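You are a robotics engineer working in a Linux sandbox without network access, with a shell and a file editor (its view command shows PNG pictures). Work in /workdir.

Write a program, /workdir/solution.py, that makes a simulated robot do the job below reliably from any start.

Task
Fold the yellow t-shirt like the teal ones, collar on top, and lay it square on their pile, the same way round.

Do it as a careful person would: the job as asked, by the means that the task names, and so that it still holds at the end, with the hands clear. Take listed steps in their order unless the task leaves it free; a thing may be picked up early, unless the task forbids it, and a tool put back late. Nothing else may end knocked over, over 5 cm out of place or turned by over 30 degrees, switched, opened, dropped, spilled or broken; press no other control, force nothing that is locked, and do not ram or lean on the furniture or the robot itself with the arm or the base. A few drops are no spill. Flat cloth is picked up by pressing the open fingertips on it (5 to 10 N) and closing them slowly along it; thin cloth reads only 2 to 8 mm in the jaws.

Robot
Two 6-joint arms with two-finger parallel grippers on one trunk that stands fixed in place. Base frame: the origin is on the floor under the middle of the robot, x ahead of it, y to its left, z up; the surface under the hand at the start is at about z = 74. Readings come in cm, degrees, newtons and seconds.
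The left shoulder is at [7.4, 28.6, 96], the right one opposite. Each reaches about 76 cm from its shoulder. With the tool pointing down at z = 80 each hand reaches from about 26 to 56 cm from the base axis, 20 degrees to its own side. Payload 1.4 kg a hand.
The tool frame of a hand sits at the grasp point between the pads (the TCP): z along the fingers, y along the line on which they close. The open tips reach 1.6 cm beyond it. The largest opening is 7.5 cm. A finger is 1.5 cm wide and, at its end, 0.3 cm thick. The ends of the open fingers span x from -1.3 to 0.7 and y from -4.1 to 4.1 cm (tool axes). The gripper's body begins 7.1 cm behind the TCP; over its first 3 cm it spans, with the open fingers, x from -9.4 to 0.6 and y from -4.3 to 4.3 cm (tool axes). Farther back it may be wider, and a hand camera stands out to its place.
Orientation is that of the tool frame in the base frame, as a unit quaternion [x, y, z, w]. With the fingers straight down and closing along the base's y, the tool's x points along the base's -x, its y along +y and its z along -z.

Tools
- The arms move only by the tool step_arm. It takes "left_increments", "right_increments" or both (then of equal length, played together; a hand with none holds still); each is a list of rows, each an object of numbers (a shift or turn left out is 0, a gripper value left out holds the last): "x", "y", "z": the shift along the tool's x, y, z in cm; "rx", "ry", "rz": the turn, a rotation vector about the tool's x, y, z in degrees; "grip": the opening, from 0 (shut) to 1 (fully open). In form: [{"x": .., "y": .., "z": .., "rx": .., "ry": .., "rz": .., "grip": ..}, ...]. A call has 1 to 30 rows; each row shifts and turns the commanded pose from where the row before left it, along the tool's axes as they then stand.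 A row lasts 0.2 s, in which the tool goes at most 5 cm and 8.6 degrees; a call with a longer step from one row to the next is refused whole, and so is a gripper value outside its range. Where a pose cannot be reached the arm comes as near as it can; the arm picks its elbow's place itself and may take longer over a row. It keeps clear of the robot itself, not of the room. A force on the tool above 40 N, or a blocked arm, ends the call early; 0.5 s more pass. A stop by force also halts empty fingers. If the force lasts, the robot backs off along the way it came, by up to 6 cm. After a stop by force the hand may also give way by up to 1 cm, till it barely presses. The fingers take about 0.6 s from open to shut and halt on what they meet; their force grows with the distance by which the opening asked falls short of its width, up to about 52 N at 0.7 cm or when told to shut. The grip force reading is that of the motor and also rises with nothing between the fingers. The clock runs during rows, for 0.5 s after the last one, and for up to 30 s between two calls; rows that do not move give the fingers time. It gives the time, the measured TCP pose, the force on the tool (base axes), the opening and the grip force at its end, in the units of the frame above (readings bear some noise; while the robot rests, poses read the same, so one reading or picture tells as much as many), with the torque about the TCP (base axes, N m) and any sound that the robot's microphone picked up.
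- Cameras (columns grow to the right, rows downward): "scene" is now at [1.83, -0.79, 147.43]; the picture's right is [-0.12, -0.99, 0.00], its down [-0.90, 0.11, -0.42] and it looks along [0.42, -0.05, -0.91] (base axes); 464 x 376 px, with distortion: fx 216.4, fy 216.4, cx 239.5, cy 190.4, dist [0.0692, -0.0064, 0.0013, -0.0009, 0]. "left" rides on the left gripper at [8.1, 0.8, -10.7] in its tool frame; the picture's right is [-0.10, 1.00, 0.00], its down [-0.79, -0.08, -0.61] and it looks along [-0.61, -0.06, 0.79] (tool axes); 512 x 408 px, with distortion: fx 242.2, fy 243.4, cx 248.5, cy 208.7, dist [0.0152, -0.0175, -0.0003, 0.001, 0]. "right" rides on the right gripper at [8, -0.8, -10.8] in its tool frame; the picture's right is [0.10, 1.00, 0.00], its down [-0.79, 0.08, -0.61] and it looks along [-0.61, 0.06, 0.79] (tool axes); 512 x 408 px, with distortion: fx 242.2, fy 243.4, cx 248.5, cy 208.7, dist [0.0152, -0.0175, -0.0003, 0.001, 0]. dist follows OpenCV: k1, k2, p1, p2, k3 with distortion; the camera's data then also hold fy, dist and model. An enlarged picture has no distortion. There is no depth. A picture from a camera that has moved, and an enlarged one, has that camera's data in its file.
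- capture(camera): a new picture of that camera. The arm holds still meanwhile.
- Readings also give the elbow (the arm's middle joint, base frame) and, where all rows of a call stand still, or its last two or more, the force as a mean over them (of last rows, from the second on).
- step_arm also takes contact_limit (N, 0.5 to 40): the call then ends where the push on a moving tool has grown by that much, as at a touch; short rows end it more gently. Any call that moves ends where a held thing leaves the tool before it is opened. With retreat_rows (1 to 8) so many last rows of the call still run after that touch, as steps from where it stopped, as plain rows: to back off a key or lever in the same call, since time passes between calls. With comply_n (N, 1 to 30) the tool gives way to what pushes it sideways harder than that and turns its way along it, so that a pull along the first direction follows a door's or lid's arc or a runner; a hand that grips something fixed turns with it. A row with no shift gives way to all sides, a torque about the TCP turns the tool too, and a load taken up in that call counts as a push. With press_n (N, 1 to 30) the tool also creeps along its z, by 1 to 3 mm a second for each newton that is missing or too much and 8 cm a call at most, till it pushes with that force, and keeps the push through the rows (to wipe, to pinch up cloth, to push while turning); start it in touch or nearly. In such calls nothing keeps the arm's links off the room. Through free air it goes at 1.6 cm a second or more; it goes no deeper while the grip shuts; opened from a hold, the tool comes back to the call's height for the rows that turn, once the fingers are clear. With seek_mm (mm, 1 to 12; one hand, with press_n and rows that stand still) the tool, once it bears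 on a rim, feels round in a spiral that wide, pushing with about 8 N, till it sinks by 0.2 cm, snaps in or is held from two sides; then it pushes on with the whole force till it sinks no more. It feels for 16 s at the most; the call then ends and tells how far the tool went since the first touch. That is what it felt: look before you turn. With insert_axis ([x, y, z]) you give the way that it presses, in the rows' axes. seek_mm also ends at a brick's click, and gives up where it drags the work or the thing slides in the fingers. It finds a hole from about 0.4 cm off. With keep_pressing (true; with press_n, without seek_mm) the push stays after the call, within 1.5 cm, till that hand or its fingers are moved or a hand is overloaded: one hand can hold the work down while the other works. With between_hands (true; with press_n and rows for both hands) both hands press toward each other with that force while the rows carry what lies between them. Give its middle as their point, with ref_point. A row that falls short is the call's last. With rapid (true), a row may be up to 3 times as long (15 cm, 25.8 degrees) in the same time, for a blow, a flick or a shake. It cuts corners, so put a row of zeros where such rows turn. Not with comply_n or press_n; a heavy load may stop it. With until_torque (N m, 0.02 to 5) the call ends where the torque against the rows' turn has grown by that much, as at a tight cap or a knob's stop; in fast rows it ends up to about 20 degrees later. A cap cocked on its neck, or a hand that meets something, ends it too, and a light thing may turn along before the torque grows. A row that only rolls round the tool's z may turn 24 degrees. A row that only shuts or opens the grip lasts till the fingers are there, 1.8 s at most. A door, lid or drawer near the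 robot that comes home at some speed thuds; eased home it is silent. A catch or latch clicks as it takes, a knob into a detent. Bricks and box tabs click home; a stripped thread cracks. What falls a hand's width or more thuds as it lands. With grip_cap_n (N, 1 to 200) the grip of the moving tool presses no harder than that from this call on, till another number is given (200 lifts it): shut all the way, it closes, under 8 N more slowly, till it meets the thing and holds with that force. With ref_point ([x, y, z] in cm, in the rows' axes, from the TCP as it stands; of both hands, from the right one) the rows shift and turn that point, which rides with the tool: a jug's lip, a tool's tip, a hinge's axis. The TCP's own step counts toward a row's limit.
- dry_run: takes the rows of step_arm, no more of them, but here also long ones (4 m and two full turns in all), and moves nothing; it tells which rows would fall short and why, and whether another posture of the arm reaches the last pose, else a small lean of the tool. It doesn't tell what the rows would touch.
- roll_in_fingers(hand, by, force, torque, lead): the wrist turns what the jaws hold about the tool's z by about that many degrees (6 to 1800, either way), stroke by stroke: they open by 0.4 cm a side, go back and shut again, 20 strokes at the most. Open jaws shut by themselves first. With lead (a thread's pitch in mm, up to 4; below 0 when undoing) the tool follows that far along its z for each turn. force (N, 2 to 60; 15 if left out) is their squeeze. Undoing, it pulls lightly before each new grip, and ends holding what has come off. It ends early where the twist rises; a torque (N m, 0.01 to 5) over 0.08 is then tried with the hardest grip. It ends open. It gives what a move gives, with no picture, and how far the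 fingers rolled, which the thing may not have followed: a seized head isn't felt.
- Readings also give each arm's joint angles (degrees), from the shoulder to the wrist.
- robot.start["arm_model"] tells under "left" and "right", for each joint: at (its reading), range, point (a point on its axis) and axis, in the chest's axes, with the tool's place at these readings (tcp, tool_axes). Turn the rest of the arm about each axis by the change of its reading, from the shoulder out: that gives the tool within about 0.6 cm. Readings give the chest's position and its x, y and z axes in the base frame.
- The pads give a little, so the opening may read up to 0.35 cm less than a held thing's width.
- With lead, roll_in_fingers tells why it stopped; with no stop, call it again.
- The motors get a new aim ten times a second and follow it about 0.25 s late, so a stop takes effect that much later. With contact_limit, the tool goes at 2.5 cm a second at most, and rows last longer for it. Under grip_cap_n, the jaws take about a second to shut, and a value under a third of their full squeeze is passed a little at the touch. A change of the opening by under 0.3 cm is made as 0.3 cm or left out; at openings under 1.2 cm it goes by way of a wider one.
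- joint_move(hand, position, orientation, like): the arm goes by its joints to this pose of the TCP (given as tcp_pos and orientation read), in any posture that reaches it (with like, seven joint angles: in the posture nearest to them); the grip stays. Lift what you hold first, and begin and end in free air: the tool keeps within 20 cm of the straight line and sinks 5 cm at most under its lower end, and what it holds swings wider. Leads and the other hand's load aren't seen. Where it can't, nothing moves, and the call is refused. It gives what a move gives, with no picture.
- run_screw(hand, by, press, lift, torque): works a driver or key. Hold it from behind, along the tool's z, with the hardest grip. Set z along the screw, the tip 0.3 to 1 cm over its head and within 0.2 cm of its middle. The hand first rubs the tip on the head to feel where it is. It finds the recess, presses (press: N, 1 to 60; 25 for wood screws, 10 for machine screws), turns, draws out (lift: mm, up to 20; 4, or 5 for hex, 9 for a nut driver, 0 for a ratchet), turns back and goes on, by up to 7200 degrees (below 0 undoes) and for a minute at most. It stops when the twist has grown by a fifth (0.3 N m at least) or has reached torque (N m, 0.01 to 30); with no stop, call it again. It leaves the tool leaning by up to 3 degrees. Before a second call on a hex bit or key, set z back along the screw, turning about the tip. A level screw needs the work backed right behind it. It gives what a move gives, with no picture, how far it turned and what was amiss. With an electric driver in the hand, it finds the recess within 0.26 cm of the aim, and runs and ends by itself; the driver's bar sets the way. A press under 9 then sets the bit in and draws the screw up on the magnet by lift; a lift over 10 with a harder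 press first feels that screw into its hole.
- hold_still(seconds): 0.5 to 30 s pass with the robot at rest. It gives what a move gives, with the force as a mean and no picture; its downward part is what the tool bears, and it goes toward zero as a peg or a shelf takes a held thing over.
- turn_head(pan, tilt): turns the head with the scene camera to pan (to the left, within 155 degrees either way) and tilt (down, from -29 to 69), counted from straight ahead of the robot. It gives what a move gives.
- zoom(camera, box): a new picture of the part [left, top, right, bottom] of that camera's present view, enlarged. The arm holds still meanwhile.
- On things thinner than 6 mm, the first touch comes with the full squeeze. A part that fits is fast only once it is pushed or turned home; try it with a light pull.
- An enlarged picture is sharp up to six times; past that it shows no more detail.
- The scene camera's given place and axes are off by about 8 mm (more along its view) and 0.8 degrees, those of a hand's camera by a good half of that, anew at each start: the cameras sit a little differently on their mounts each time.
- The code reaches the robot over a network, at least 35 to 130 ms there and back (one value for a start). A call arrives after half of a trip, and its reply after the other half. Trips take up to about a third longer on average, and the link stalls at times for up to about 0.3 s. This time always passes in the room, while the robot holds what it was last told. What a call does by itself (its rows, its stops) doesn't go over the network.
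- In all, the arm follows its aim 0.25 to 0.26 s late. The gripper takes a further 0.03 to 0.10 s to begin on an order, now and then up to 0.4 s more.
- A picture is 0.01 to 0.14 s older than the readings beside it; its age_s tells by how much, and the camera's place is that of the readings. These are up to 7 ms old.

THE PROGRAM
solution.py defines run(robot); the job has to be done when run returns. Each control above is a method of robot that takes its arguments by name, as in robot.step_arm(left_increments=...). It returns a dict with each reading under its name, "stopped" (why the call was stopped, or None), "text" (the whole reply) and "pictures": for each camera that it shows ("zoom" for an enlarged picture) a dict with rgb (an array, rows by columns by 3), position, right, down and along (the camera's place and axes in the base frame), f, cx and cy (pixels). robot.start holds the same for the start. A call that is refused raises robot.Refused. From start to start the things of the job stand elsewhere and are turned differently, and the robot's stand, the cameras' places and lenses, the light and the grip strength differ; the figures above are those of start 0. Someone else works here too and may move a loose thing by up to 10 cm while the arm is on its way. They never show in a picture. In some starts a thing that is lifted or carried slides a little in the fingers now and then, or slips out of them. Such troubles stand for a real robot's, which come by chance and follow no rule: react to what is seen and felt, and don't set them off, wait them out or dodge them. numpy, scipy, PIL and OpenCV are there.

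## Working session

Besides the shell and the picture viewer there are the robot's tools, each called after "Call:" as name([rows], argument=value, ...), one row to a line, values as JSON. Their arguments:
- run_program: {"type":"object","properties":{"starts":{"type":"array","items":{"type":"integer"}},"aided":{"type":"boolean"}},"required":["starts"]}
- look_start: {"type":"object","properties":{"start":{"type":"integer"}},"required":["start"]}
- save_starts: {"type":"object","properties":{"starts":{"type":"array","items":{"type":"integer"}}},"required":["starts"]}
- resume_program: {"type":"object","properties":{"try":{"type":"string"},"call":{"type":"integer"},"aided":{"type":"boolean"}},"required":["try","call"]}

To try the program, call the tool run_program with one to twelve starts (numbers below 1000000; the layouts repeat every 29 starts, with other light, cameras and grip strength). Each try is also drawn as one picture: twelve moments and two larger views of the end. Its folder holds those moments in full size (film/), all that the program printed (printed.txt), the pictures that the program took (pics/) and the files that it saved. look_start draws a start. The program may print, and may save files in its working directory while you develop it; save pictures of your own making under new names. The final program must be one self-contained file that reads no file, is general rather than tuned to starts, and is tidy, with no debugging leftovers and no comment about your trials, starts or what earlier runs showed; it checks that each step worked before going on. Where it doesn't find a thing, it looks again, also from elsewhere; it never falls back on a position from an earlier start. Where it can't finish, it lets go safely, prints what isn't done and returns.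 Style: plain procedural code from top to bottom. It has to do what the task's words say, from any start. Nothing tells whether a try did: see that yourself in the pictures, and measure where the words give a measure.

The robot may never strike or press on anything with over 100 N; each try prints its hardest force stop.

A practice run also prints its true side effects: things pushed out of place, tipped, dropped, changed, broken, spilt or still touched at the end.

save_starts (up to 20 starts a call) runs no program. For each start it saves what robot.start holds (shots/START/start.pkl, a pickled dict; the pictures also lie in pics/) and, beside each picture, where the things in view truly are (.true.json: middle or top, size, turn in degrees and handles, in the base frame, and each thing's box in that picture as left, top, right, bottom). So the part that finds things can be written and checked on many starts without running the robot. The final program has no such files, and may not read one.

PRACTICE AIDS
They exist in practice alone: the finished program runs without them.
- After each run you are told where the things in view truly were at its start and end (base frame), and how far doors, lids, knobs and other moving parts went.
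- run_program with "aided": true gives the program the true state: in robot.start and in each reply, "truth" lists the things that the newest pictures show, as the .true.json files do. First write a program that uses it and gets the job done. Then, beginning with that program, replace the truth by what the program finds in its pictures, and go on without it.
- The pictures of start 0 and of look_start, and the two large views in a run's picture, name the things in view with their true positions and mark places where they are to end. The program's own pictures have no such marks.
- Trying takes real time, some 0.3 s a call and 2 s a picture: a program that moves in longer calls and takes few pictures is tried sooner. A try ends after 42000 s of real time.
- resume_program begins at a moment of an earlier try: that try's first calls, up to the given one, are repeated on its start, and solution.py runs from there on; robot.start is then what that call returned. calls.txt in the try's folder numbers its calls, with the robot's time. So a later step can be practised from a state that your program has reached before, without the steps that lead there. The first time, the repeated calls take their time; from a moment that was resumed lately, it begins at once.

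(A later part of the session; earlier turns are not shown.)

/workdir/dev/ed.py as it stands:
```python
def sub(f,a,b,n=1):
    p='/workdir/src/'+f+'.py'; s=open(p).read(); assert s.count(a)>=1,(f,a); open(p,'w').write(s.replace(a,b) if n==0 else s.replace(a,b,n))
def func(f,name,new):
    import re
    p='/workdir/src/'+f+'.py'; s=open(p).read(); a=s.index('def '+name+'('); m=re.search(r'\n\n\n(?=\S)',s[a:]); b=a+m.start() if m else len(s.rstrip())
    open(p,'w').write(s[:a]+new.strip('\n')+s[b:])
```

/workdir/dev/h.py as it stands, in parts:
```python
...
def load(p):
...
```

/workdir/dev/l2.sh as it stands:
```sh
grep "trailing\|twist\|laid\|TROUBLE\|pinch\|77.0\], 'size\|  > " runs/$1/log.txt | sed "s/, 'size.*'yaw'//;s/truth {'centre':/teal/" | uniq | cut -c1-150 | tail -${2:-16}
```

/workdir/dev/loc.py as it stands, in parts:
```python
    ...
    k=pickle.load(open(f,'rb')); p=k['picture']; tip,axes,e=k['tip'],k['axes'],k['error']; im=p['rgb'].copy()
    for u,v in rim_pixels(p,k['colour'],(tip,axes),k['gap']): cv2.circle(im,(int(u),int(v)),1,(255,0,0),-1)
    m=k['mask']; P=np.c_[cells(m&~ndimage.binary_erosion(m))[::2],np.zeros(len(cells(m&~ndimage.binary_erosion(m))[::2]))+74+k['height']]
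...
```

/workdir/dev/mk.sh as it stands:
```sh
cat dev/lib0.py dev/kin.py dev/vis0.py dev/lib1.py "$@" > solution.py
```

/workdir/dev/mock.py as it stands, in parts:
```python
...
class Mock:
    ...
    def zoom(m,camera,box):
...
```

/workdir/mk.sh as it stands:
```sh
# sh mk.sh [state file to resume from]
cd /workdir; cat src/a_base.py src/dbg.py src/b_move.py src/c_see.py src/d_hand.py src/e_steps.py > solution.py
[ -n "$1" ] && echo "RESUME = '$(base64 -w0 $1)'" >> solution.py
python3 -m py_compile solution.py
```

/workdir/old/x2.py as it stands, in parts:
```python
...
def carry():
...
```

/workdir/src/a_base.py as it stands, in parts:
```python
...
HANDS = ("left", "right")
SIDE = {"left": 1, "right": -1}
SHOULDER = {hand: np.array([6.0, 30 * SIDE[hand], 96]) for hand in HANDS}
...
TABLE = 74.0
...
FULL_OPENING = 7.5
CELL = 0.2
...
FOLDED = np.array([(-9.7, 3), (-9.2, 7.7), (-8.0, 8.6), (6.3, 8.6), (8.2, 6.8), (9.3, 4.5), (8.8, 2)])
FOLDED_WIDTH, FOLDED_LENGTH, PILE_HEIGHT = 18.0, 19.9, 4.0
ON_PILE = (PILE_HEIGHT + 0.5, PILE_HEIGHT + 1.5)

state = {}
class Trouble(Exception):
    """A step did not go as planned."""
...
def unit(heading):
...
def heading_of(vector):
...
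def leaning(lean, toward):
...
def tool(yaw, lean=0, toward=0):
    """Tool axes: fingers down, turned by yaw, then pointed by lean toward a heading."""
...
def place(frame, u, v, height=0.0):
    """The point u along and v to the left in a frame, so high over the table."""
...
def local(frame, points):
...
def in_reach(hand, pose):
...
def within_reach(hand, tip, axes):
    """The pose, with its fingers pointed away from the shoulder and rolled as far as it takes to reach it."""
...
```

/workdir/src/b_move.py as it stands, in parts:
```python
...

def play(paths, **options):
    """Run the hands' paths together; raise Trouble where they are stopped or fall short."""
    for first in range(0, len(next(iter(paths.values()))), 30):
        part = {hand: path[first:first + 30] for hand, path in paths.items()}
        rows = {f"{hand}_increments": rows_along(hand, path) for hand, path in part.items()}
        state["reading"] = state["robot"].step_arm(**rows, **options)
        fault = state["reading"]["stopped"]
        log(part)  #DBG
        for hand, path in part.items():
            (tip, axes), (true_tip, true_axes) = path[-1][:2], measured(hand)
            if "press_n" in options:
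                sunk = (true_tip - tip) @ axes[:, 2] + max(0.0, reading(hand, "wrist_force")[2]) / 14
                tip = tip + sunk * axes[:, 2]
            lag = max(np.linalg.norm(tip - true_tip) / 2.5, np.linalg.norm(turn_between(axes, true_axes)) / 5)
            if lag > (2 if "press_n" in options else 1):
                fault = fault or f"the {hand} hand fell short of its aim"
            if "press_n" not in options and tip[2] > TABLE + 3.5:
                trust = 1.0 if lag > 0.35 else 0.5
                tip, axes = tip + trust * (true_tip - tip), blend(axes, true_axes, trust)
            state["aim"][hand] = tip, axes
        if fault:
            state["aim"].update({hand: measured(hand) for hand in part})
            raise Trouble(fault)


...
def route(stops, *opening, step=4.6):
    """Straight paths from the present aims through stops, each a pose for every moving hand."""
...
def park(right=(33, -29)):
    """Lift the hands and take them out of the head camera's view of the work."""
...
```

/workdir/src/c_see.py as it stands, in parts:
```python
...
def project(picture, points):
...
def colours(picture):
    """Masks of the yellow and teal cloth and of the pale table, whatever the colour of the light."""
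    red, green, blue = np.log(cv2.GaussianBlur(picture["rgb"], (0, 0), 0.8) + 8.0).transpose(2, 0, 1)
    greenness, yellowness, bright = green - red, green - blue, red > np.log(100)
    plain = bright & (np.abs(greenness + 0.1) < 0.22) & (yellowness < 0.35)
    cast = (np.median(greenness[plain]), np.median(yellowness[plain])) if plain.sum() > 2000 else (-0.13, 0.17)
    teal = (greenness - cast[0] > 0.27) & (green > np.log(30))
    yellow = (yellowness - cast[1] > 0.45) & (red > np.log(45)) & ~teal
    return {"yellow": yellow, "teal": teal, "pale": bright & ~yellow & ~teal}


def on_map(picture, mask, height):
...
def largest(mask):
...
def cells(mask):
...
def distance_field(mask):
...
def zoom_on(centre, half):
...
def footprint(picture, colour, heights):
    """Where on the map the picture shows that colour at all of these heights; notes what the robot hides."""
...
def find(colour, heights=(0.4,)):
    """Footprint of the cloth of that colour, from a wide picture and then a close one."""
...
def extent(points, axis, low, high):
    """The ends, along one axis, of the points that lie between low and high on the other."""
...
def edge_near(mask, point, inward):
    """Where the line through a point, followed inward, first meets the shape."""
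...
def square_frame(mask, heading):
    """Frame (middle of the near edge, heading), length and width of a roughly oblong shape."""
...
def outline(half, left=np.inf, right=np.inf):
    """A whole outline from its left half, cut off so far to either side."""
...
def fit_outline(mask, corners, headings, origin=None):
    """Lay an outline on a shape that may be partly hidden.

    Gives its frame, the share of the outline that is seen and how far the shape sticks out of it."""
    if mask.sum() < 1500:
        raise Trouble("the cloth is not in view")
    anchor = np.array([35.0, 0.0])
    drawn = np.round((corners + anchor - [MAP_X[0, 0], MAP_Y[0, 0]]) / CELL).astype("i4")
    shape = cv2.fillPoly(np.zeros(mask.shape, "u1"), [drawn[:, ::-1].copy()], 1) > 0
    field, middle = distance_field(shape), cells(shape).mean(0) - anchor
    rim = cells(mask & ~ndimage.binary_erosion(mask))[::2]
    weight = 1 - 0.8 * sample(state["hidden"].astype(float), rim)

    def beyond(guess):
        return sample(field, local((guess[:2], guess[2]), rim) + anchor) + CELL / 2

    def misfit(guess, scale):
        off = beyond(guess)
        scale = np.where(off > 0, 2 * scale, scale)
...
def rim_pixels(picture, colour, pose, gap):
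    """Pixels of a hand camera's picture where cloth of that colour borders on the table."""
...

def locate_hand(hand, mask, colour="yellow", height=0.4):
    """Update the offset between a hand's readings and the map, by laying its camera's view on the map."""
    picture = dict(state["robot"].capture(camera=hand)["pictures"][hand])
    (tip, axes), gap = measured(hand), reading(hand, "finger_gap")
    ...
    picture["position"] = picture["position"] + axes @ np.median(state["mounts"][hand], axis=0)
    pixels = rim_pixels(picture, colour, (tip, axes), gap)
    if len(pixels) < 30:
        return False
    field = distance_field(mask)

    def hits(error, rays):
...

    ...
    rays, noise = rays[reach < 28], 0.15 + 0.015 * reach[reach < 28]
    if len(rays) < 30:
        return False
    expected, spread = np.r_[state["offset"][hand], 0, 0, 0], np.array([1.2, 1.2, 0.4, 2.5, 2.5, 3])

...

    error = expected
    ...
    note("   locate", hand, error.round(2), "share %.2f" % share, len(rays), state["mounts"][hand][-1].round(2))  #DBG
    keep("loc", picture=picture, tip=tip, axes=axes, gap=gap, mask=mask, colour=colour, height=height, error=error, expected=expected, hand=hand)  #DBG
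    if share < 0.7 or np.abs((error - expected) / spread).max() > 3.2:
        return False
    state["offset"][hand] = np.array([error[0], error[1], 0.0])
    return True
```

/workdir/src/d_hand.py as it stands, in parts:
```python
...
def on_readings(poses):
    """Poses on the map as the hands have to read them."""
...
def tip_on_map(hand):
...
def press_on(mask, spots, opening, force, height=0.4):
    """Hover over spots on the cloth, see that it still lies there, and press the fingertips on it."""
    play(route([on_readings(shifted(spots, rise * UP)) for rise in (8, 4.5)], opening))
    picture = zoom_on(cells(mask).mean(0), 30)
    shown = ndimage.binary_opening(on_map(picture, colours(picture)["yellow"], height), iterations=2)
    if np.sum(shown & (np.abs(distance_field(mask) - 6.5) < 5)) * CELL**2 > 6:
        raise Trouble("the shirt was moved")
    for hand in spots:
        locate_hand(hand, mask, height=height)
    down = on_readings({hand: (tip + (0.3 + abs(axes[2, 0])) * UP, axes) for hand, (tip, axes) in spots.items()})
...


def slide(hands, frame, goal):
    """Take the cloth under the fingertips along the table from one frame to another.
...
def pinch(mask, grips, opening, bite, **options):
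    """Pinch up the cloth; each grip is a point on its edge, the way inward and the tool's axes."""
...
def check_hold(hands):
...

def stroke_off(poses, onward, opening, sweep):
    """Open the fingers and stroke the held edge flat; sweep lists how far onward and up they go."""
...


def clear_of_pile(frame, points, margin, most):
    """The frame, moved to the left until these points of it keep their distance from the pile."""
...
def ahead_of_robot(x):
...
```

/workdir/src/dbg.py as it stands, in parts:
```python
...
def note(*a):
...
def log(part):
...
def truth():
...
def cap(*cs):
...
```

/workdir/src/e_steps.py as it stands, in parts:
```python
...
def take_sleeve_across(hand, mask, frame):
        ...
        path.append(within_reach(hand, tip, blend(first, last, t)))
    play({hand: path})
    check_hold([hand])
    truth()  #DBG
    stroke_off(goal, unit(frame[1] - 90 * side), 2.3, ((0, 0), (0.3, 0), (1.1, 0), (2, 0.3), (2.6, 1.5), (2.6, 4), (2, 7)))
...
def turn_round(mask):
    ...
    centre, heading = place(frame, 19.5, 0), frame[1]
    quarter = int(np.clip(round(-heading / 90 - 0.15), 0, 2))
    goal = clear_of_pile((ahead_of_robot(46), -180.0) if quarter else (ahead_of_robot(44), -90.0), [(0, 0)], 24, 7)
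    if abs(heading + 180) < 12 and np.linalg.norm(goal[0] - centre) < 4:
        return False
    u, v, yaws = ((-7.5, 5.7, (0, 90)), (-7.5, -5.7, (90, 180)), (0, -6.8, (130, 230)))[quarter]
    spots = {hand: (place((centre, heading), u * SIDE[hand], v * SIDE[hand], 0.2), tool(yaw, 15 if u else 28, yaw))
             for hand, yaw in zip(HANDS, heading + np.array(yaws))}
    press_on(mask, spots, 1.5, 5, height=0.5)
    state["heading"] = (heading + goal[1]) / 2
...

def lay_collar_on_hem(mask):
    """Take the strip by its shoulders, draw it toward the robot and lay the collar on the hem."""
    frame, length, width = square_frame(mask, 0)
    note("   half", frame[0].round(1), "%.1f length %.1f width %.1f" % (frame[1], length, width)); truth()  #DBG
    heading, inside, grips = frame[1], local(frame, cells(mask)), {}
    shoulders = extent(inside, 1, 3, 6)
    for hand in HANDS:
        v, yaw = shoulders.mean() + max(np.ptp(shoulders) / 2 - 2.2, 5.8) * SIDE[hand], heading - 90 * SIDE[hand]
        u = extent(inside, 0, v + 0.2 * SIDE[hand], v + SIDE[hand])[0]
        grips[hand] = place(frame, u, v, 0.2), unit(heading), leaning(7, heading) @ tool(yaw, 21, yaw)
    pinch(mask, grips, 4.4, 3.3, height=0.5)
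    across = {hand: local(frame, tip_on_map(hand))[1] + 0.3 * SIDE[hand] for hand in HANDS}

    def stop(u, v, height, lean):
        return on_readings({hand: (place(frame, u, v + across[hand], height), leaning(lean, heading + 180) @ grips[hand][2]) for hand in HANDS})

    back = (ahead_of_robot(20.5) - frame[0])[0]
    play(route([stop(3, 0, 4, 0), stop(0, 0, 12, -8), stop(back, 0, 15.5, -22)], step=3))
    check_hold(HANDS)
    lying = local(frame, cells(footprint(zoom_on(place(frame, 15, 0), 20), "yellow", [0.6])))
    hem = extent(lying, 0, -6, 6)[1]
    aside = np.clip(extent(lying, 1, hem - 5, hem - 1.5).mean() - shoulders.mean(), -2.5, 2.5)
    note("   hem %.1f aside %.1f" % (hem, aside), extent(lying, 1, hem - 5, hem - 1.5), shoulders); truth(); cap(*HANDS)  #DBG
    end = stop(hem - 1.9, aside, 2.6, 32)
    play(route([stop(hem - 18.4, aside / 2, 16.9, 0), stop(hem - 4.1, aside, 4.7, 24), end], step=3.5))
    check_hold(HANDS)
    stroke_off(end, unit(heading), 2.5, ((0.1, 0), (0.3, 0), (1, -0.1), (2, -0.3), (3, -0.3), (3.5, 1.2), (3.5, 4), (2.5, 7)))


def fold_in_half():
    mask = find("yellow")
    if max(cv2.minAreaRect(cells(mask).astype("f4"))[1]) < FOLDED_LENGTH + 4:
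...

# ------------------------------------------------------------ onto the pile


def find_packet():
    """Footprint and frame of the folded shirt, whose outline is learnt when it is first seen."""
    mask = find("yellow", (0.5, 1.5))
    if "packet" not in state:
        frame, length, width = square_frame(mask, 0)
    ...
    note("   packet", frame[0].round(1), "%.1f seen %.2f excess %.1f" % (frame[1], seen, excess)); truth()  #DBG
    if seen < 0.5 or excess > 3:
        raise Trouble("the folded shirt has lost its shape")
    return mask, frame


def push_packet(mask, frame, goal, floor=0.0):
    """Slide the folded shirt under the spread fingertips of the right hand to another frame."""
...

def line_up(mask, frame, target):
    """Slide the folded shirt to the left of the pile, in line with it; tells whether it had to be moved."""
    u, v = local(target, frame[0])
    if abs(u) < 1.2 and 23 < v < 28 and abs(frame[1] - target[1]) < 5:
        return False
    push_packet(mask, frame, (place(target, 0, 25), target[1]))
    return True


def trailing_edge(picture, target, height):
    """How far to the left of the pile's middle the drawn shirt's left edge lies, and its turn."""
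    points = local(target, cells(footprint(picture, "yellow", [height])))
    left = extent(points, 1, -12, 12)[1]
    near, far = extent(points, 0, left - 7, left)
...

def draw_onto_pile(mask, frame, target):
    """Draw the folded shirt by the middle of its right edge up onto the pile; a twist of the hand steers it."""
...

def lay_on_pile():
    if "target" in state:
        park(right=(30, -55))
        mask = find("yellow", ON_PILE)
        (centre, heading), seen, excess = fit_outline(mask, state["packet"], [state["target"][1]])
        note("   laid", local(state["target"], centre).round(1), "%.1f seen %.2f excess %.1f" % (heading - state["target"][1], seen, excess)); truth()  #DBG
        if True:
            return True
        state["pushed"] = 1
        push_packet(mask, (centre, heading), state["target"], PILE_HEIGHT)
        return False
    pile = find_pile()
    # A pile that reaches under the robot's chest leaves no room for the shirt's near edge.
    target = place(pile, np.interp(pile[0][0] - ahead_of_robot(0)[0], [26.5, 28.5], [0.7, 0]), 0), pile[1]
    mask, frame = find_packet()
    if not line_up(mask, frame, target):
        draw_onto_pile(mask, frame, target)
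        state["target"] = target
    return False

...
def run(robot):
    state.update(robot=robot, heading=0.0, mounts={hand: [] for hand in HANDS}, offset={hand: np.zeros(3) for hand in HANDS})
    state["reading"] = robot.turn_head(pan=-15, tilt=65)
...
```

View /workdir/pics/a.png

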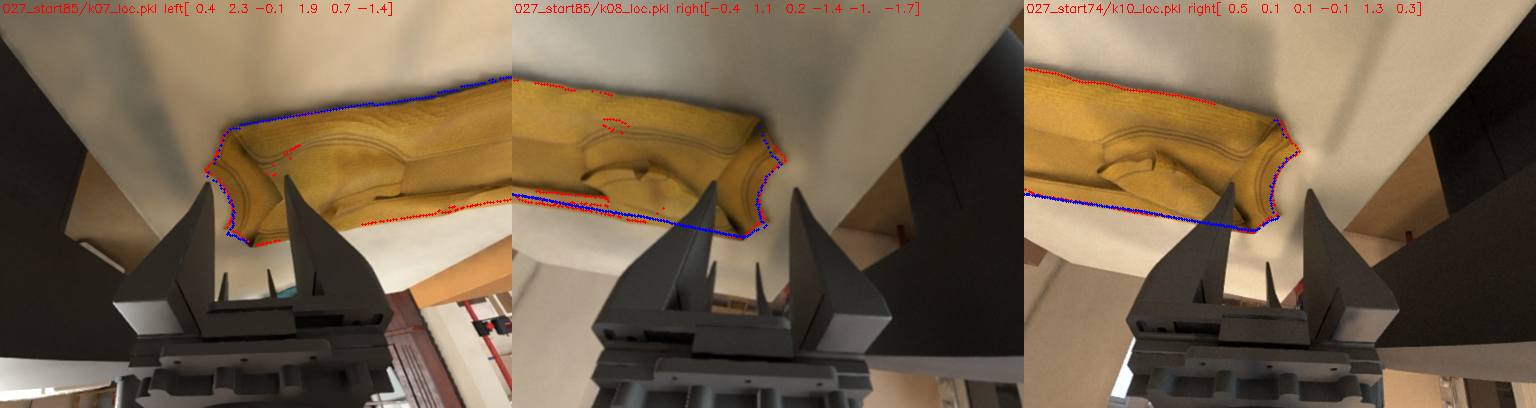

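```bash
cd /workdir; cat > dev/t1.py <<'E'
exec(open('/workdir/dev/h.py').read())
rows=[]
for f in ('runs/027_start85/k08_loc.pkl','runs/027_start85/k07_loc.pkl'):
    p=pickle.load(open(f,'rb'))['picture']; m=colours(p)
    r,g,b=np.log(cv2.GaussianBlur(p["rgb"], (0, 0), 0.8) + 8.0).transpose(2, 0, 1)
    v=lambda a: cv2.applyColorMap(np.clip(a*255,0,255).astype('u1'),cv2.COLORMAP_JET)[...,::-1]
    rows.append(np.hstack([np.dstack([m['yellow'],m['teal'],m['pale']]).astype('u1')*255,v(g-b),v((g-b)-1.0*(r-g)+.2)]))
cv2.imwrite('pics/a.png',cv2.resize(np.vstack(rows)[...,::-1],None,fx=.8,fy=.8))
E
python3 dev/t1.py
```

```text
(no output)
```

View /workdir/pics/a.png

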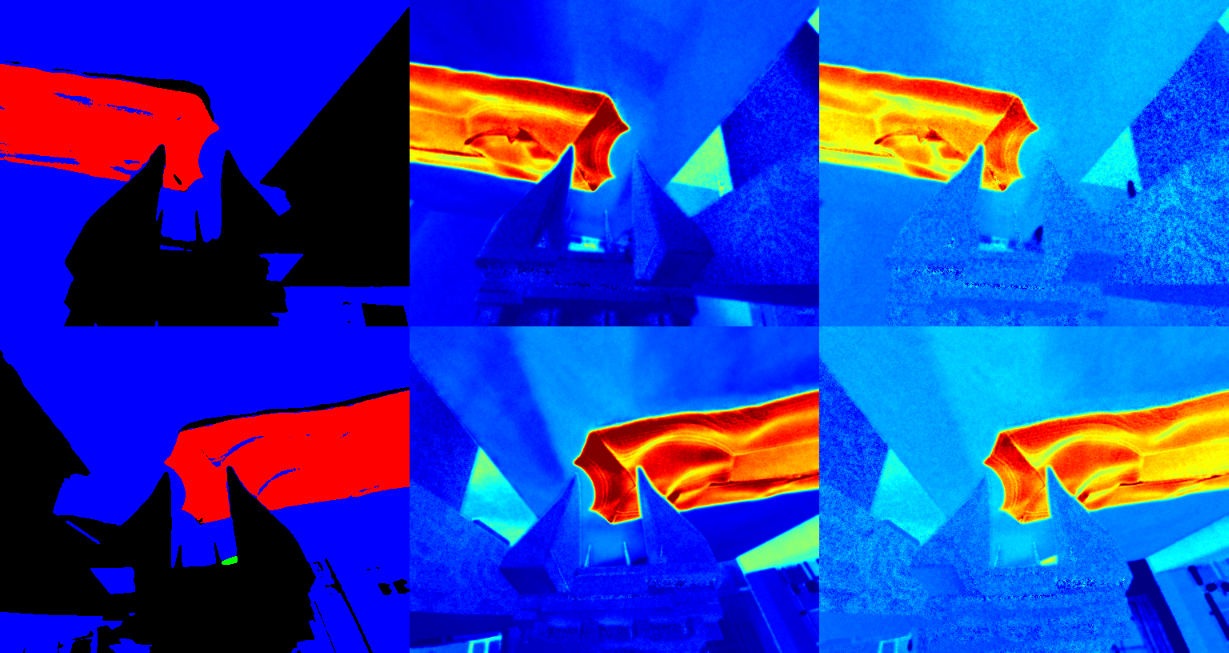

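```bash
cd /workdir; cat > dev/t1.py <<'E'
exec(open('/workdir/dev/h.py').read())
fs=sorted(glob.glob('shots/*/pics/*.png'))+sorted(glob.glob('runs/02[347]*/pics/*.png'))[::2]+sorted(glob.glob('runs/00[679]*/pics/*.png'))[::2]
out=[]
for f in fs:
    p={'rgb':cv2.imread(f)[...,::-1].copy()}; m=colours(p)
    r,g,b=np.log(cv2.GaussianBlur(p["rgb"], (0, 0), 0.8) + 8.0).transpose(2, 0, 1)
    plain=(r>np.log(100))&(abs(g-r+.1)<.22)&(g-b<.35)
    if plain.sum()<2000: print('noplain',f); continue
    t=2*g-r-b; c=np.median(t[plain]); t-=c; y=g-b-np.median((g-b)[plain])
    cl=largest(m['yellow']&(t>.2))
    if cl.sum()<1200: continue
    inner=ndimage.binary_erosion(cl,iterations=3)&(m['yellow']|m['pale']); ring=ndimage.binary_dilation(cl,iterations=14)&~ndimage.binary_dilation(m['yellow']|m['teal'],iterations=4)&(r>np.log(70))
    if inner.sum()<100 or ring.sum()<100: continue
    out.append((f,c,np.percentile(t[inner],1),np.median(t[inner]),np.percentile(t[ring],99),np.percentile(y[inner],1),np.median(y[inner]),np.percentile(y[ring],99)))
a=np.array([o[1:] for o in out]); print(len(a)); print(np.percentile(a,[0,1,10,50,90,99,100],axis=0).round(2))
E
python3 dev/t1.py
```

```text
547
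[[-0.04 -0.01  0.31  0.01 -0.03  0.55 -0.02]
 [-0.01  0.26  0.41  0.02  0.43  0.59  0.03]
 [ 0.01  0.3   0.52  0.04  0.47  0.73  0.06]
 [ 0.04  0.45  0.61  0.07  0.64  0.82  0.1 ]
 [ 0.08  0.54  0.65  0.23  0.72  0.87  0.36]
 [ 0.11  0.57  0.68  0.32  0.76  0.91  0.43]
 [ 0.13  0.58  0.71  0.36  0.77  0.98  0.44]]
```

```bash
cd /workdir; cat > dev/e1.py <<'E'
exec(open('/workdir/dev/ed.py').read())
C='c_see'; F='e_steps'
sub(C,'''    greenness, yellowness, bright = green - red, green - blue, red > np.log(100)
    plain = bright & (np.abs(greenness + 0.1) < 0.22) & (yellowness < 0.35)
    cast = (np.median(greenness[plain]), np.median(yellowness[plain])) if plain.sum() > 2000 else (-0.13, 0.17)
    teal = (greenness - cast[0] > 0.27) & (green > np.log(30))
    yellow = (yellowness - cast[1] > 0.45) & (red > np.log(45)) & ~teal
''','''    greenness, warmth, bright = green - red, green - blue, red > np.log(100)
    plain = bright & (np.abs(greenness + 0.1) < 0.22) & (warmth < 0.35)
    cast = (np.median(greenness[plain]), np.median(warmth[plain])) if plain.sum() > 2000 else (-0.13, 0.17)
    greenness, warmth = greenness - cast[0], warmth - cast[1]
    teal = (greenness > 0.27) & (green > np.log(30))
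    yellow = (warmth > 0.37) & (warmth + greenness > 0.2) & (red > np.log(45)) & ~teal
''')
sub(C,'rim = cells(mask & ~ndimage.binary_erosion(mask))[::2]','rim = cells(mask & ~ndimage.binary_erosion(mask))[::3]')
func(C,'rim_pixels','''def rim_pixels(picture, pose, gap):
    """Pixels of a hand camera's picture where the yellow cloth borders on the table."""
    tip, axes = pose
    masks = colours(picture)
    labels, _ = ndimage.label(ndimage.binary_opening(masks["yellow"], iterations=2))
    cloth = ndimage.binary_fill_holes((np.bincount(labels.ravel()) > 1500)[labels] & (labels > 0))
    table = ndimage.binary_dilation(ndimage.binary_opening(masks["pale"], iterations=3), iterations=5)
    rim = (cloth & ~ndimage.binary_erosion(cloth, border_value=1) & table).astype("u1")
    finger = np.array([[1.3, -0.4, 0.3], [1.3, 0.7, 0.3], [-0.7, -0.4, 0.3], [-4.7, -0.4, -6.6], [0.3, -0.5, -6.6], [0.3, 4, -6.6], [-4.7, 4, -6.6]])
    for s in (-1, 1):
        corners = project(picture, tip + (finger + [0, gap / 2, 0]) * [1, s, 1] @ axes.T)
        cv2.fillConvexPoly(rim, cv2.convexHull(corners.astype("i4")), 0)
    rim[int(project(picture, tip - 6.1 * axes[:, 2])[1]):] = 0
    return np.argwhere(rim)[::3, ::-1]
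''')
sub(C,'def locate_hand(hand, mask, colour="yellow", height=0.4):','def locate_hand(hand, mask, height):')
sub(C,'rim_pixels(picture, colour, (tip, axes), gap)','rim_pixels(picture, (tip, axes), gap)')
sub(C,' colour=colour,','')
sub(C,'''    if len(pixels) < 30:
        return False''','''    if len(pixels) < 30:
        return''')
sub(C,'''    if len(rays) < 30:
        return False''','''    if len(rays) < 30:
        return''')
sub(C,'''    if share < 0.7 or np.abs((error - expected) / spread).max() > 3.2:
        return False
    state["offset"][hand] = np.array([error[0], error[1], 0.0])
    return True
''','''    if share > 0.7 and np.abs((error - expected) / spread).max() < 3.2:
        state["offset"][hand] = np.array([error[0], error[1], 0.0])
''')
func(C,'find_pile','''def was_moved(picture, colour, mask, height):
    """Whether the picture shows cloth of that colour beside its known footprint."""
    shown = ndimage.binary_opening(on_map(picture, colours(picture)[colour], height), iterations=2)
    beside = distance_field(mask)
    return np.sum(shown & (beside > (3 if colour == "teal" else 1.5)) & (beside < 11.5)) * CELL**2 > 6


def find_pile():
    """Frame of the pile; the right arm moves on while it hides too much of it."""
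    for spot in dict.fromkeys([state["clear"], *CLEAR_SPOTS]):
        park(right=spot)
        try:
            mask = find("teal", (1.5, 3.0))
            frame, seen, excess = fit_outline(mask, outline(FOLDED), (-25, 0, 25))
        except Trouble:
            continue
        note("   pile", frame[0].round(1), "%.1f seen %.2f excess %.1f" % (frame[1], seen, excess))  #DBG
        if seen > 0.6 and excess < 2:
            state.update(pile=mask, clear=spot)
            return frame
    raise Trouble("the pile is not in view")
''')
sub('a_base','''ON_PILE = (PILE_HEIGHT + 0.5, PILE_HEIGHT + 1.5)
''','''CLEAR_SPOTS = (30, -55), (30, -14), (40, -45)  # where the right hand may wait while the head looks at the pile
''')
sub('b_move','def play(paths, **options):','def play(paths, leeway=1, **options):')
sub('b_move','''            if lag > (2 if "press_n" in options else 1):''','''            if lag > (2 if "press_n" in options else leeway):''')
sub('b_move','''if "press_n" not in options and tip[2] > TABLE + 3.5:''','''if "press_n" not in options and (tip[2] > TABLE + 3.5 or lag > 1):''')
D='d_hand'
sub(D,'''    picture = zoom_on(cells(mask).mean(0), 30)
    shown = ndimage.binary_opening(on_map(picture, colours(picture)["yellow"], height), iterations=2)
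    if np.sum(shown & (np.abs(distance_field(mask) - 6.5) < 5)) * CELL**2 > 6:
''','''    if was_moved(zoom_on(cells(mask).mean(0), 30), "yellow", mask, height):
''')
sub(D,'locate_hand(hand, mask, height=height)','locate_hand(hand, mask, height)')
sub(D,'''def stroke_off(''','''def carry(paths):
    """Run paths with cloth in the fingers, and see that it is still there."""
    play(paths, leeway=3)
    check_hold(paths)


def stroke_off(''')
sub(F,'''    play({hand: path})
    check_hold([hand])
''','''    carry({hand: path})
''')
sub(F,'''    quarter = int(np.clip(round(-heading / 90 - 0.15), 0, 2))
    goal = clear_of_pile((ahead_of_robot(46), -180.0) if quarter else (ahead_of_robot(44), -90.0), [(0, 0)], 24, 7)
''','''    first = heading > -58
    goal = clear_of_pile((ahead_of_robot(44), -90.0) if first else (ahead_of_robot(46), -180.0), [(0, 0)], 24, 7)
''')
sub(F,'''    u, v, yaws = ((-7.5, 5.7, (0, 90)), (-7.5, -5.7, (90, 180)), (0, -6.8, (130, 230)))[quarter]
    spots = {hand: (place((centre, heading), u * SIDE[hand], v * SIDE[hand], 0.2), tool(yaw, 15 if u else 28, yaw))
             for hand, yaw in zip(HANDS, heading + np.array(yaws))}
''','''    v, yaws = (5.7, (0, 90)) if first else (-5.7, (90, 180))
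    spots = {hand: (place((centre, heading), -7.5 * SIDE[hand], v * SIDE[hand], 0.2), tool(yaw, 15, yaw))
             for hand, yaw in zip(HANDS, max(heading, -180) + np.array(yaws))}
''')
func(F,'lay_collar_on_hem','''def lay_collar_on_hem(mask):
    """Take the strip by its shoulders, draw it toward the robot and lay the collar on the hem."""
    frame, length, width = square_frame(mask, 0)
    note("   half", frame[0].round(1), "%.1f length %.1f width %.1f" % (frame[1], length, width)); truth()  #DBG
    heading, inside, grips = frame[1], local(frame, cells(mask)), {}

    def axes(hand, lean, splay):
        yaw = heading - 90 * SIDE[hand]
        return leaning(lean, heading + 180) @ tool(yaw, splay, yaw)

    def stop(u, v, height, lean):
        return on_readings({hand: (place(frame, u, v + across[hand], height), axes(hand, lean, 30)) for hand in HANDS})

    shoulders = extent(inside, 1, 3, 6)
    for hand in HANDS:
        v = shoulders.mean() + max(np.ptp(shoulders) / 2 - 2.2, 5.8) * SIDE[hand]
        u = extent(inside, 0, v + 0.2 * SIDE[hand], v + SIDE[hand])[0]
        grips[hand] = place(frame, u, v, 0.2), unit(heading), axes(hand, -7, 25)
    pinch(mask, grips, 4.4, 3.3, height=0.5)
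    across = {hand: local(frame, tip_on_map(hand))[1] + 0.3 * SIDE[hand] for hand in HANDS}
    back = (ahead_of_robot(20.5) - frame[0])[0]
    carry(route([stop(3, 0, 4, 0), stop(0, 0, 12, -8), stop(back, 0, 15.5, -20)], step=3))

    lying = local(frame, cells(footprint(zoom_on(place(frame, 15, 0), 20), "yellow", [0.6])))
    hem = extent(lying, 0, -6, 6)[1]
    aside = np.clip(extent(lying, 1, hem - 5, hem - 1.5).mean() - shoulders.mean(), -2.5, 2.5)
    note("   hem %.1f aside %.1f" % (hem, aside), extent(lying, 1, hem - 5, hem - 1.5), shoulders); truth(); cap(*HANDS)  #DBG
    end = stop(hem - 1.9, aside, 2.6, 32)
    carry(route([stop(hem - 18.4, aside / 2, 16.9, 0), stop(hem - 4.1, aside, 4.7, 24), end], step=3.5))
    stroke_off(end, unit(heading), 2.5, ((0.1, 0), (0.3, 0), (1, -0.1), (2, -0.3), (3, -0.3), (3.5, 1.2), (3.5, 4), (2.5, 7)))
''')
sub(F,'''def find_packet():''','''def find_packet(floor):''')
sub(F,'''mask = find("yellow", (0.5, 1.5))''','''mask = find("yellow", (floor + 0.5, floor + 1.5))''')
func(F,'push_packet','XXX'); sub(F,'XXX\n\n\n','')
func(F,'line_up','''def line_up(mask, frame, target):
    """Slide the folded shirt to the left of the pile, in line with it; tells whether it had to be moved."""
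    u, v = local(target, frame[0])
    if abs(u) < 1.5 and 23 < v < 28 and abs(frame[1] - target[1]) < 6:
        return False
    goal = place(target, 0, 25), target[1]
    yaw = heading_of(goal[0] - SHOULDER["right"]) + frame[1] - goal[1]
    lean = np.interp(frame[0][0], [24, 32, 44, 60], [-18, 0, 0, 25])
    press_on(mask, {"right": (place(frame, -0.3, 0, 0.9), tool(yaw, lean, yaw))}, FULL_OPENING, 4, height=1.0)
    state["heading"] = (frame[1] + goal[1]) / 2
    slide(["right"], frame, goal)
    return True
''')
func(F,'draw_onto_pile','''def draw_onto_pile(mask, frame, floor):
    """Draw the folded shirt by the middle of its right edge up onto the pile; a twist of the hand steers it."""
    target, twist = state["target"], 0.0
    pitch = np.clip(2 * (target[0][0] - 35), -15, 20)

    def axes(heading, lean):
        return leaning(lean, heading + 90) @ tool(heading, pitch, heading)

    def stop(u, v, height, lean):
        tip = place(target, u, v, height) - state["offset"]["right"]
        poses = [(tip, axes(target[1] + twist, angle)) for angle in range(lean, -40, -1)]
        return {"right": next((pose for pose in poses if in_reach("right", pose)), poses[-1])}

    inward = unit(frame[1] + 90)
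    edge = edge_near(mask, place(frame, 0.9 + 0.03 * pitch, -FOLDED_WIDTH / 2, floor + 0.2), inward)
    pinch(mask, {"right": (edge, inward, axes(frame[1], 12))}, 4.6, 3.6, height=floor + 1)
    if not floor and was_moved(zoom_on(target[0], 22), "teal", state["pile"], 2.5):
        raise Trouble("the pile was moved")

    u, v = local(target, tip_on_map("right"))
    stops = [stop(u, v - 2, floor + 3, 25)]
    for v, height, edge_height, gain in [halt for halt in HALTS if halt[0] < v + 3]:
        carry(route([*stops, stop(0, v, height, 30)], step=2.3))
        picture, stops = zoom_on(place(target, 0, 8), 22), []
        left, skew = trailing_edge(picture, target, edge_height)
        twist = np.clip(twist - gain * skew, -30, 30)

    before, after = (extent(local(target, cells(pile)), 1, -8, 6)[0] for pile in (state["pile"], footprint(picture, "teal", (1.5, 3.0)) | state["pile"]))
    dragged = 0.6 * min(before - after, 2.5)
    v -= 2.5 + np.clip(left - FOLDED_WIDTH / 2 + dragged, -2, 3)
    note("   twist %.1f dragged %.1f v %.1f" % (twist, before - after, v)); cap("right")  #DBG
    end = stop(0, v, PILE_HEIGHT + 2.3, 0)
    carry(route([stop(0, v + 1.6, 10, 22), end], step=1.5))
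    zoom_on(target[0], 18); cap("right"); truth()  #DBG
    stroke_off(end, unit(target[1] + twist - 90), 4.6, ((0.8, 0), (1.8, 0), (2.3, 0.1), (2.8, 0.6), (3.2, 2), (3.2, 5), (2, 8)))
    play(route([{'right': within_reach('right', place(target, -5, 0, 23), tool(0))}], 7.5)); state['robot'].zoom(camera='right', box=[70, 0, 430, 290])  #DBG
    state["target"] = place(target, 0, -dragged), target[1]
''')
func(F,'lay_on_pile','''def lay_on_pile():
    park(right=state["clear"])
    mask, frame = find_packet(0)
    if "target" in state and local(state["target"], frame[0])[1] < 13:
        mask, frame = find_packet(PILE_HEIGHT)
        (u, v), skew = local(state["target"], frame[0]), frame[1] - state["target"][1]
        note("   laid %.1f %.1f %.1f" % (u, v, skew), square_frame(mask, frame[1])[1:])  #DBG
        if v > 2:
            draw_onto_pile(mask, frame, PILE_HEIGHT)
        elif max(abs(u), abs(v)) > 2.5 or abs(skew) > 12:
            raise Trouble("the shirt does not lie square on the pile")
        return v <= 2
    pile = find_pile()
    # A pile that reaches under the robot's chest leaves no room for the shirt's near edge.
    state["target"] = place(pile, np.interp(pile[0][0] - ahead_of_robot(0)[0], [26.5, 28.5], [0.7, 0]), 0), pile[1]
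    if not line_up(mask, frame, state["target"]):
        draw_onto_pile(mask, frame, 0)
    return False
''')
sub(F,'''    if seen < 0.5 or excess > 3:
        raise Trouble("the folded shirt has lost its shape")
''','''    if seen < 0.4 or excess > 3.5:
        raise Trouble("the folded shirt has lost its shape")
    state["heading"] = frame[1]
''')
sub(F,'''# ------------------------------------------------------------ onto the pile

''','''# ------------------------------------------------------------ onto the pile

# Where the hand halts to look: how far to the left of the pile's middle and how high, the
# height of the shirt's trailing edge there, and the twist for each degree that this is turned.
HALTS = (12, 8.5, 1.2, 1.3), (4, 10.5, 2.0, 1.0), (-2.7, 11, 4.5, 1.2)

''')
sub(F,'state.update(robot=robot, heading=0.0, ','state.update(robot=robot, heading=0.0, clear=CLEAR_SPOTS[0])\n    state.update(')
E
python3 dev/e1.py; sed -i "s/k\['colour'\],//" dev/loc.py; sh mk.sh; cat dev/mock.py | head -70
```

```text
import sys,os,json,pickle,importlib,time
sys.path.insert(0,'/workdir'); os.makedirs('/tmp/mock',exist_ok=True); os.chdir('/tmp/mock')
import numpy as np, cv2
import solution as S
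from solution import Rotation,unit,place,local,turn,TIP,HANDS,heading_of
def shot(s):
    st=pickle.load(open(f'/workdir/shots/{s}/start.pkl','rb'))
    tj=json.load(open(f'/workdir/shots/{s}/pics/000_scene.true.json')); tj=tj if isinstance(tj,list) else tj.get('things',tj)
    pile=[(np.array(t['centre']),t['yaw']+90) for t in tj if 'size' in t and t['centre'][2]>76]
    y=[t for t in tj if 'neck' in t][0]; o=np.mean(y['own_corners'][:2],0)
    return st,(o,heading_of(np.array(y['neck'])-o)),pile[0] if pile else shot(s+29)[2]
class Mock:
    class Refused(Exception): pass
    def __init__(m,s):
        m.start,m.frame,m.pile=shot(s); m.stage=0; m.clock=0; m.warn={}
        m.p={h:np.array(m.start[h+'_tcp_pos']) for h in HANDS}; m.R={h:Rotation.from_quat(m.start[h+'_orientation']).as_matrix() for h in HANDS}
        m.gap={h:7.5 for h in HANDS}; m.held=False; m.scene=m.start['pictures']['scene']; m.poly=S.outline(S.SPREAD); m.z=(.3,.4)
        m.cam={h:{k:m.R[h].T@(np.array(m.start['pictures'][h][k])-(m.p[h] if k=='position' else 0)) for k in('position','right','down','along')} for h in HANDS}
    def tip(m,h): return m.p[h]+m.R[h]@TIP
    def reply(m):
        r=dict(clock=m.clock,stopped=None,text='clock')
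        for h in HANDS: r.update({h+'_tcp_pos':list(m.p[h]),h+'_orientation':list(Rotation.from_matrix(m.R[h]).as_quat()),h+'_wrist_force':[0,0,0],h+'_finger_gap':max(m.gap[h],.3),h+'_finger_force':0})
        return r
    def turn_head(m,**k): return m.reply()
    def hold_still(m,**k): return m.reply()
    def dry_run(m,**k): return dict(text='ok')
    def step_arm(m,left_increments=None,right_increments=None,**k):
        rows={h:r for h,r in zip(HANDS,(left_increments,right_increments)) if r}; n={len(r) for r in rows.values()}; assert len(n)==1 and max(n)<=30
        who=[f.f_code.co_name for f in(sys._getframe(2),sys._getframe(3))]
        h0=list(rows)[0]; t0,R0=m.tip(h0),m.R[h0]; m.clock+=.6+.2*max(n)
        for h,rs in rows.items():
            for r in rs:
                d=np.array([r.get(a,0) for a in'xyz']); w=np.array([r.get('r'+a,0) for a in'xyz'])
                assert np.linalg.norm(d)<5 and np.linalg.norm(w)<8.6,(who,d,w)
                m.p[h]=m.p[h]+m.R[h]@d; m.R[h]=m.R[h]@turn(w); m.gap[h]=r.get('grip',m.gap[h]/7.5)*7.5
                j,sl=S.joints(h,(m.tip(h),m.R[h]))
                if sl<.2 or abs(j[5])>118 or abs(j[3])>88 or j[2]>175: m.warn[(*who,h,'reach')]=(j.round(),round(sl,1))
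                c=m.p[h]+m.R[h]@m.cam[h]['position']
                if c[0]<18.6 and c[2]<90 and abs(c[1])<46: m.warn[(*who,h,'plate')]=c.round(1)
        if 'press_n' in k and m.gap[h0]>1:
            Q=m.R[h0]@R0.T; a=heading_of(Q[:,0]); m.frame=(m.tip(h0)+turn([0,0,a])@(m.frame[0]-t0),m.frame[1]+a)
        elif 'press_n' in k: m.held=True; m.grab=local(m.frame,m.tip(h0))
        elif m.held:
            if m.stage==2 and len(m.poly)>4:
                m.frame=(place(m.frame,38,0),m.frame[1]+180); m.poly=np.array([(-5,9),(19,9),(19,-9),(-5,-9)])
            if m.stage==3 and m.gap[h0]<1:
                m.frame=(place((m.tip(h0),m.frame[1]),*-m.grab),m.frame[1]); m.z=(4.5,5.5)
            if m.gap[h0]>1:
                m.held=False; m.stage+=1
                if m.stage==1: m.poly=S.outline(S.SPREAD,9)
                if m.stage==2: m.poly=S.outline(S.SPREAD,9,9)
                if m.stage==3: m.poly=S.outline(S.FOLDED); m.frame=(place(m.frame,10,0),m.frame[1]); m.z=(.5,1.5)
        return m.reply()
    def draw(m,p,plate=True):
        p=dict(p); im=np.full(p['rgb'].shape,(220,195,165),'u1')
        for fr,poly,zs,col in((m.pile,S.outline(S.FOLDED),(1.5,3),(70,120,120)),(m.frame,m.poly,m.z,(190,130,40)),(([0,0],0),np.array([(5,55),(19.5,55),(19.5,-55),(5,-55)]),(0,)*plate,(50,50,50))):
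            poly=np.vstack([np.linspace(a,b,8) for a,b in zip(poly,np.roll(poly,-1,0))])
            for z in zs: cv2.fillPoly(im,[(S.project(p,[place(fr,u,v,z) for u,v in poly])*16).clip(-1e6,1e6).astype('i4')],col,shift=4)
        p['rgb']=im; return p
    def capture(m,camera):
        if camera=='scene': return dict(pictures=dict(scene=m.draw(m.scene)))
        p=dict(m.start['pictures'][camera]); p.update({k:m.R[camera]@v+(m.p[camera] if k=='position' else 0) for k,v in m.cam[camera].items()})
        p['rgb']=np.full(p['rgb'].shape,200,'u1'); return dict(pictures={camera:p})
    def zoom(m,camera,box):
        p={k:v for k,v in m.scene.items() if k not in('dist','fy')}; k=464/max(box[2]-box[0],box[3]-box[1])
        p.update(f=p['f']*k,cx=(p['cx']-box[0])*k,cy=(p['cy']-box[1])*k,rgb=np.zeros((int((box[3]-box[1])*k),int((box[2]-box[0])*k),3),'u1'))
        return dict(pictures=dict(zoom=m.draw(p)))
if hasattr(S,'note'):
    S.note=(print if '-v' in sys.argv else lambda *a:None); S.keep=lambda *a,**k:None; S.cap=lambda *a:None
for s in [int(a) for a in sys.argv[1:] if a!='-v'] or range(29):
```

```bash
cd /workdir; grep -h -B1 "   pile\|laid" runs/024_start21/log.txt runs/024_start6/log.txt | grep -v "^--\|truth" | cut -c1-80; cat > dev/e1.py <<'E'
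exec(open('/workdir/dev/ed.py').read())
F='e_steps'
func(F,'lay_on_pile','''def lay_on_pile():
    if state["drawn"]:
        park(right=state["clear"])
        mask, frame = find_packet(PILE_HEIGHT)
        (u, v), skew = local(state["target"], frame[0]), frame[1] - state["target"][1]
        note("   laid %.1f %.1f %.1f" % (u, v, skew), square_frame(mask, frame[1])[1:])  #DBG
        if v < 2:
            if max(abs(u), abs(v)) > 2.5 or abs(skew) > 12:
                raise Trouble("the shirt does not lie square on the pile")
            return True
        if v < 13:
            draw_onto_pile(mask, frame, PILE_HEIGHT)
            return False
    pile = find_pile()
    # A pile that reaches under the robot's chest leaves no room for the shirt's near edge.
    room = np.interp(pile[0][0] - ahead_of_robot(0)[0], [26.5, 28.5], [0.7, 0])
    state.update(target=(place(pile, room, 0), pile[1]), drawn=False)
    park(right=CLEAR_SPOTS[0])
    mask, frame = find_packet(0)
    if not line_up(mask, frame, state["target"]):
        draw_onto_pile(mask, frame, 0)
    return False
''')
sub(F,'clear=CLEAR_SPOTS[0])','clear=CLEAR_SPOTS[0], drawn=False)')
sub(F,'''    stops = [stop(u, v - 2, floor + 3, 25)]
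''','''    stops, state["drawn"] = [stop(u, v - 2, floor + 3, 25)], True
''')
E
python3 dev/e1.py; sh mk.sh; python3 dev/mock.py 2>&1 | cut -c1-200 | tail -40
```

```text
    9   3.5 park r [ 29.87 -55.14  91.11] err [-0.13 -0.14  0.11] 0.3deg F [-1.9
   pile [ 29.7 -50.5  74. ] 2.5 seen 0.82 excess 0.3
 1523 108.7 park r [ 29.92 -54.96  91.25] err [-0.08  0.04  0.25] 0.6deg F [-1.2
   pile [ 29.7 -50.5  74. ] 2.5 seen 0.82 excess 0.4
 1828 125.6 park r [ 30.25 -55.38  91.2 ] err [ 0.25 -0.38  0.2 ] 0.6deg F [0.3,
   pile [ 29.7 -50.5  74. ] 2.9 seen 0.81 excess 0.4
 2164 144.9 park r [ 30.04 -54.85  90.98] err [ 0.04  0.15 -0.02] 0.3deg F [-1.6
   laid [-0.3 -1.6] -1.7 seen 0.65 excess 1.3
    9   3.8 park r [ 30.24 -55.06  91.31] err [ 0.24 -0.06  0.31] 0.4deg F [-1.5
   pile [ 45.3 -46.6  74. ] 29.1 seen 1.00 excess 1.1
 1660 118.2 park r [ 29.68 -55.13  91.06] err [-0.32 -0.13  0.06] 0.6deg F [-1.6
   pile [ 45.7 -47.4  74. ] 28.4 seen 0.94 excess 1.1
 1914 133.8 park r [ 30.01 -55.2   91.08] err [ 0.01 -0.2   0.08] 0.4deg F [-1.7
   pile [ 45.7 -47.4  74. ] 27.8 seen 0.93 excess 1.0
 2185 152.5 park r [ 29.77 -55.    91.09] err [-0.23 -0.    0.09] 0.6deg F [1.2,
   laid [-0.5  9.7] -40.7 seen 0.45 excess 9.0
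0 stage 4 clock 122 cpu 9.4 [-0.3 -2.2] -0.4 
1 stage 4 clock 122 cpu 6.8 [-0.9 -2.2] 0.0 
2 stage 4 clock 121 cpu 6.9 [-0.5 -2.2] -0.2 
3 stage 4 clock 121 cpu 7.1 [-0.3 -2.2] -1.0 
4 stage 4 clock 121 cpu 8.6 [-0.3 -2.2] -0.8 
5 stage 4 clock 121 cpu 9.3 [-0.2 -2.2] -0.7 
6 stage 4 clock 122 cpu 10.4 [-1.1 -2.2] 0.9 
7 stage 4 clock 120 cpu 9.6 [-0.4 -2.2] -0.5 
8 stage 4 clock 124 cpu 10.0 [-1.1 -2.2] -0.0 
9 stage 4 clock 121 cpu 10.1 [-0.6 -2.2] -0.2 
10 stage 4 clock 121 cpu 8.9 [ 0.8 -2.2] 0.4 
11 stage 4 clock 123 cpu 9.4 [-1.1 -2.2] 0.9 
12 stage 4 clock 110 cpu 8.7 [-0.3 -2.2] 0.4 
13 stage 4 clock 122 cpu 8.7 [-0.7 -2.2] 1.9 
14 stage 4 clock 122 cpu 7.8 [ 0.  -2.2] 0.4 
15 stage 4 clock 122 cpu 8.9 [-0.6 -2.2] 0.4 
16 stage 4 clock 125 cpu 9.4 [-0.9 -2.3] -1.2 
17 stage 4 clock 121 cpu 9.5 [-0.2 -2.2] -1.2 
18 stage 4 clock 122 cpu 10.1 [-0.9 -2.2] -0.5 
19 stage 4 clock 110 cpu 7.8 [-0.8 -2.2] 0.4 
20 stage 4 clock 124 cpu 9.1 [-0.6 -2.2] -0.4 
21 stage 4 clock 122 cpu 8.3 [ 0.  -2.2] 0.2 
22 stage 4 clock 122 cpu 10.0 [ 0.4 -2.2] -0.1 
23 stage 4 clock 121 cpu 9.3 [ 0.6 -2.2] -0.6 
24 stage 4 clock 122 cpu 10.5 [-0.2 -2.2] -0.8 
25 stage 4 clock 122 cpu 10.4 [-1.1 -2.2] 0.2 
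26 stage 4 clock 123 cpu 9.5 [ 0.8 -2.2] -1.2 
27 stage 4 clock 112 cpu 8.8 [-0.9 -2.2] 1.7 
28 stage 4 clock 122 cpu 8.0 [-0.2 -2.2] -0.5 
```

```bash
cd /workdir; sh mk.sh runs/027_start74/state_119.4_4.z; ls runs | tail -2
```

```text
031_start85
032_start85
```

Call:
resume_program(try="027_start74", call=118, aided=true)

```text
start 74: the program ran to its end; ended at 148 s after 31 calls; force stops 0; side effects: none; picture: runs/033_start74/film.png
truly, at the start (base frame, cm): yellow t-shirt middle [46.6, 10.5, 74.2], its own corners (two of the hem, then the upper outer ends) [[22.5, 2.7, 74.2], [31.9, 31.3, 74.2], [63.5, 29.2, 74.3], [49.0, -14.5, 74.3]], the middle of its top edge [63.8, 4.9, 74.2], 100% lying open; folded teal t-shirt middle [44.7, -32.7, 77.0], turned -126.0 degrees; folded teal t-shirt middle [43.9, -31.6, 75.0], turned -129.0 degrees
truly, at the end (base frame, cm): yellow t-shirt middle [42.1, -31.9, 79.4], its own corners (two of the hem, then the upper outer ends) [[53.2, -32.4, 79.0], [45.0, -41.5, 78.6], [46.0, -29.7, 79.1], [44.7, -34.5, 78.5]], the middle of its top edge [48.7, -38.1, 79.0], 28% lying open; folded teal t-shirt middle [44.0, -33.9, 77.0], turned -125.0 degrees; folded teal t-shirt middle [43.8, -31.7, 75.0], turned -128.0 degrees
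```

```bash
cd /workdir; r=$(ls runs | tail -1); python3 dev/p.py $r:-6:0; sh dev/l2.sh $r
```

```text
   teal [44.7, -32.7, 77.0]: -126.0}
  161 133.4 pinch r [ 58.82 -17.22  74.8 ] err [ 0.77 -0.11  0.73] 1.6deg F [-2.0, -2.1, 7.0] gap 0.59 39.2 
   trailing v 23.2 turn 7.4 near -11.4 far 7.8
   teal [44.7, -32.7, 77.0]: -126.0}
   trailing v 15.9 turn 1.3 near -10.8 far 9.0
   teal [44.7, -32.7, 77.0]: -126.0}
   trailing v 10.8 turn 1.8 near -11.1 far 8.3
   teal [44.0, -33.9, 77.0]: -125.0}
   twist -13.0 dragged 0.5 v -7.3
   teal [44.0, -33.9, 77.0]: -125.0}
   laid -1.5 -0.1 0.4 (np.float64(18.481085113494856), np.float64(17.76946721762131))
```

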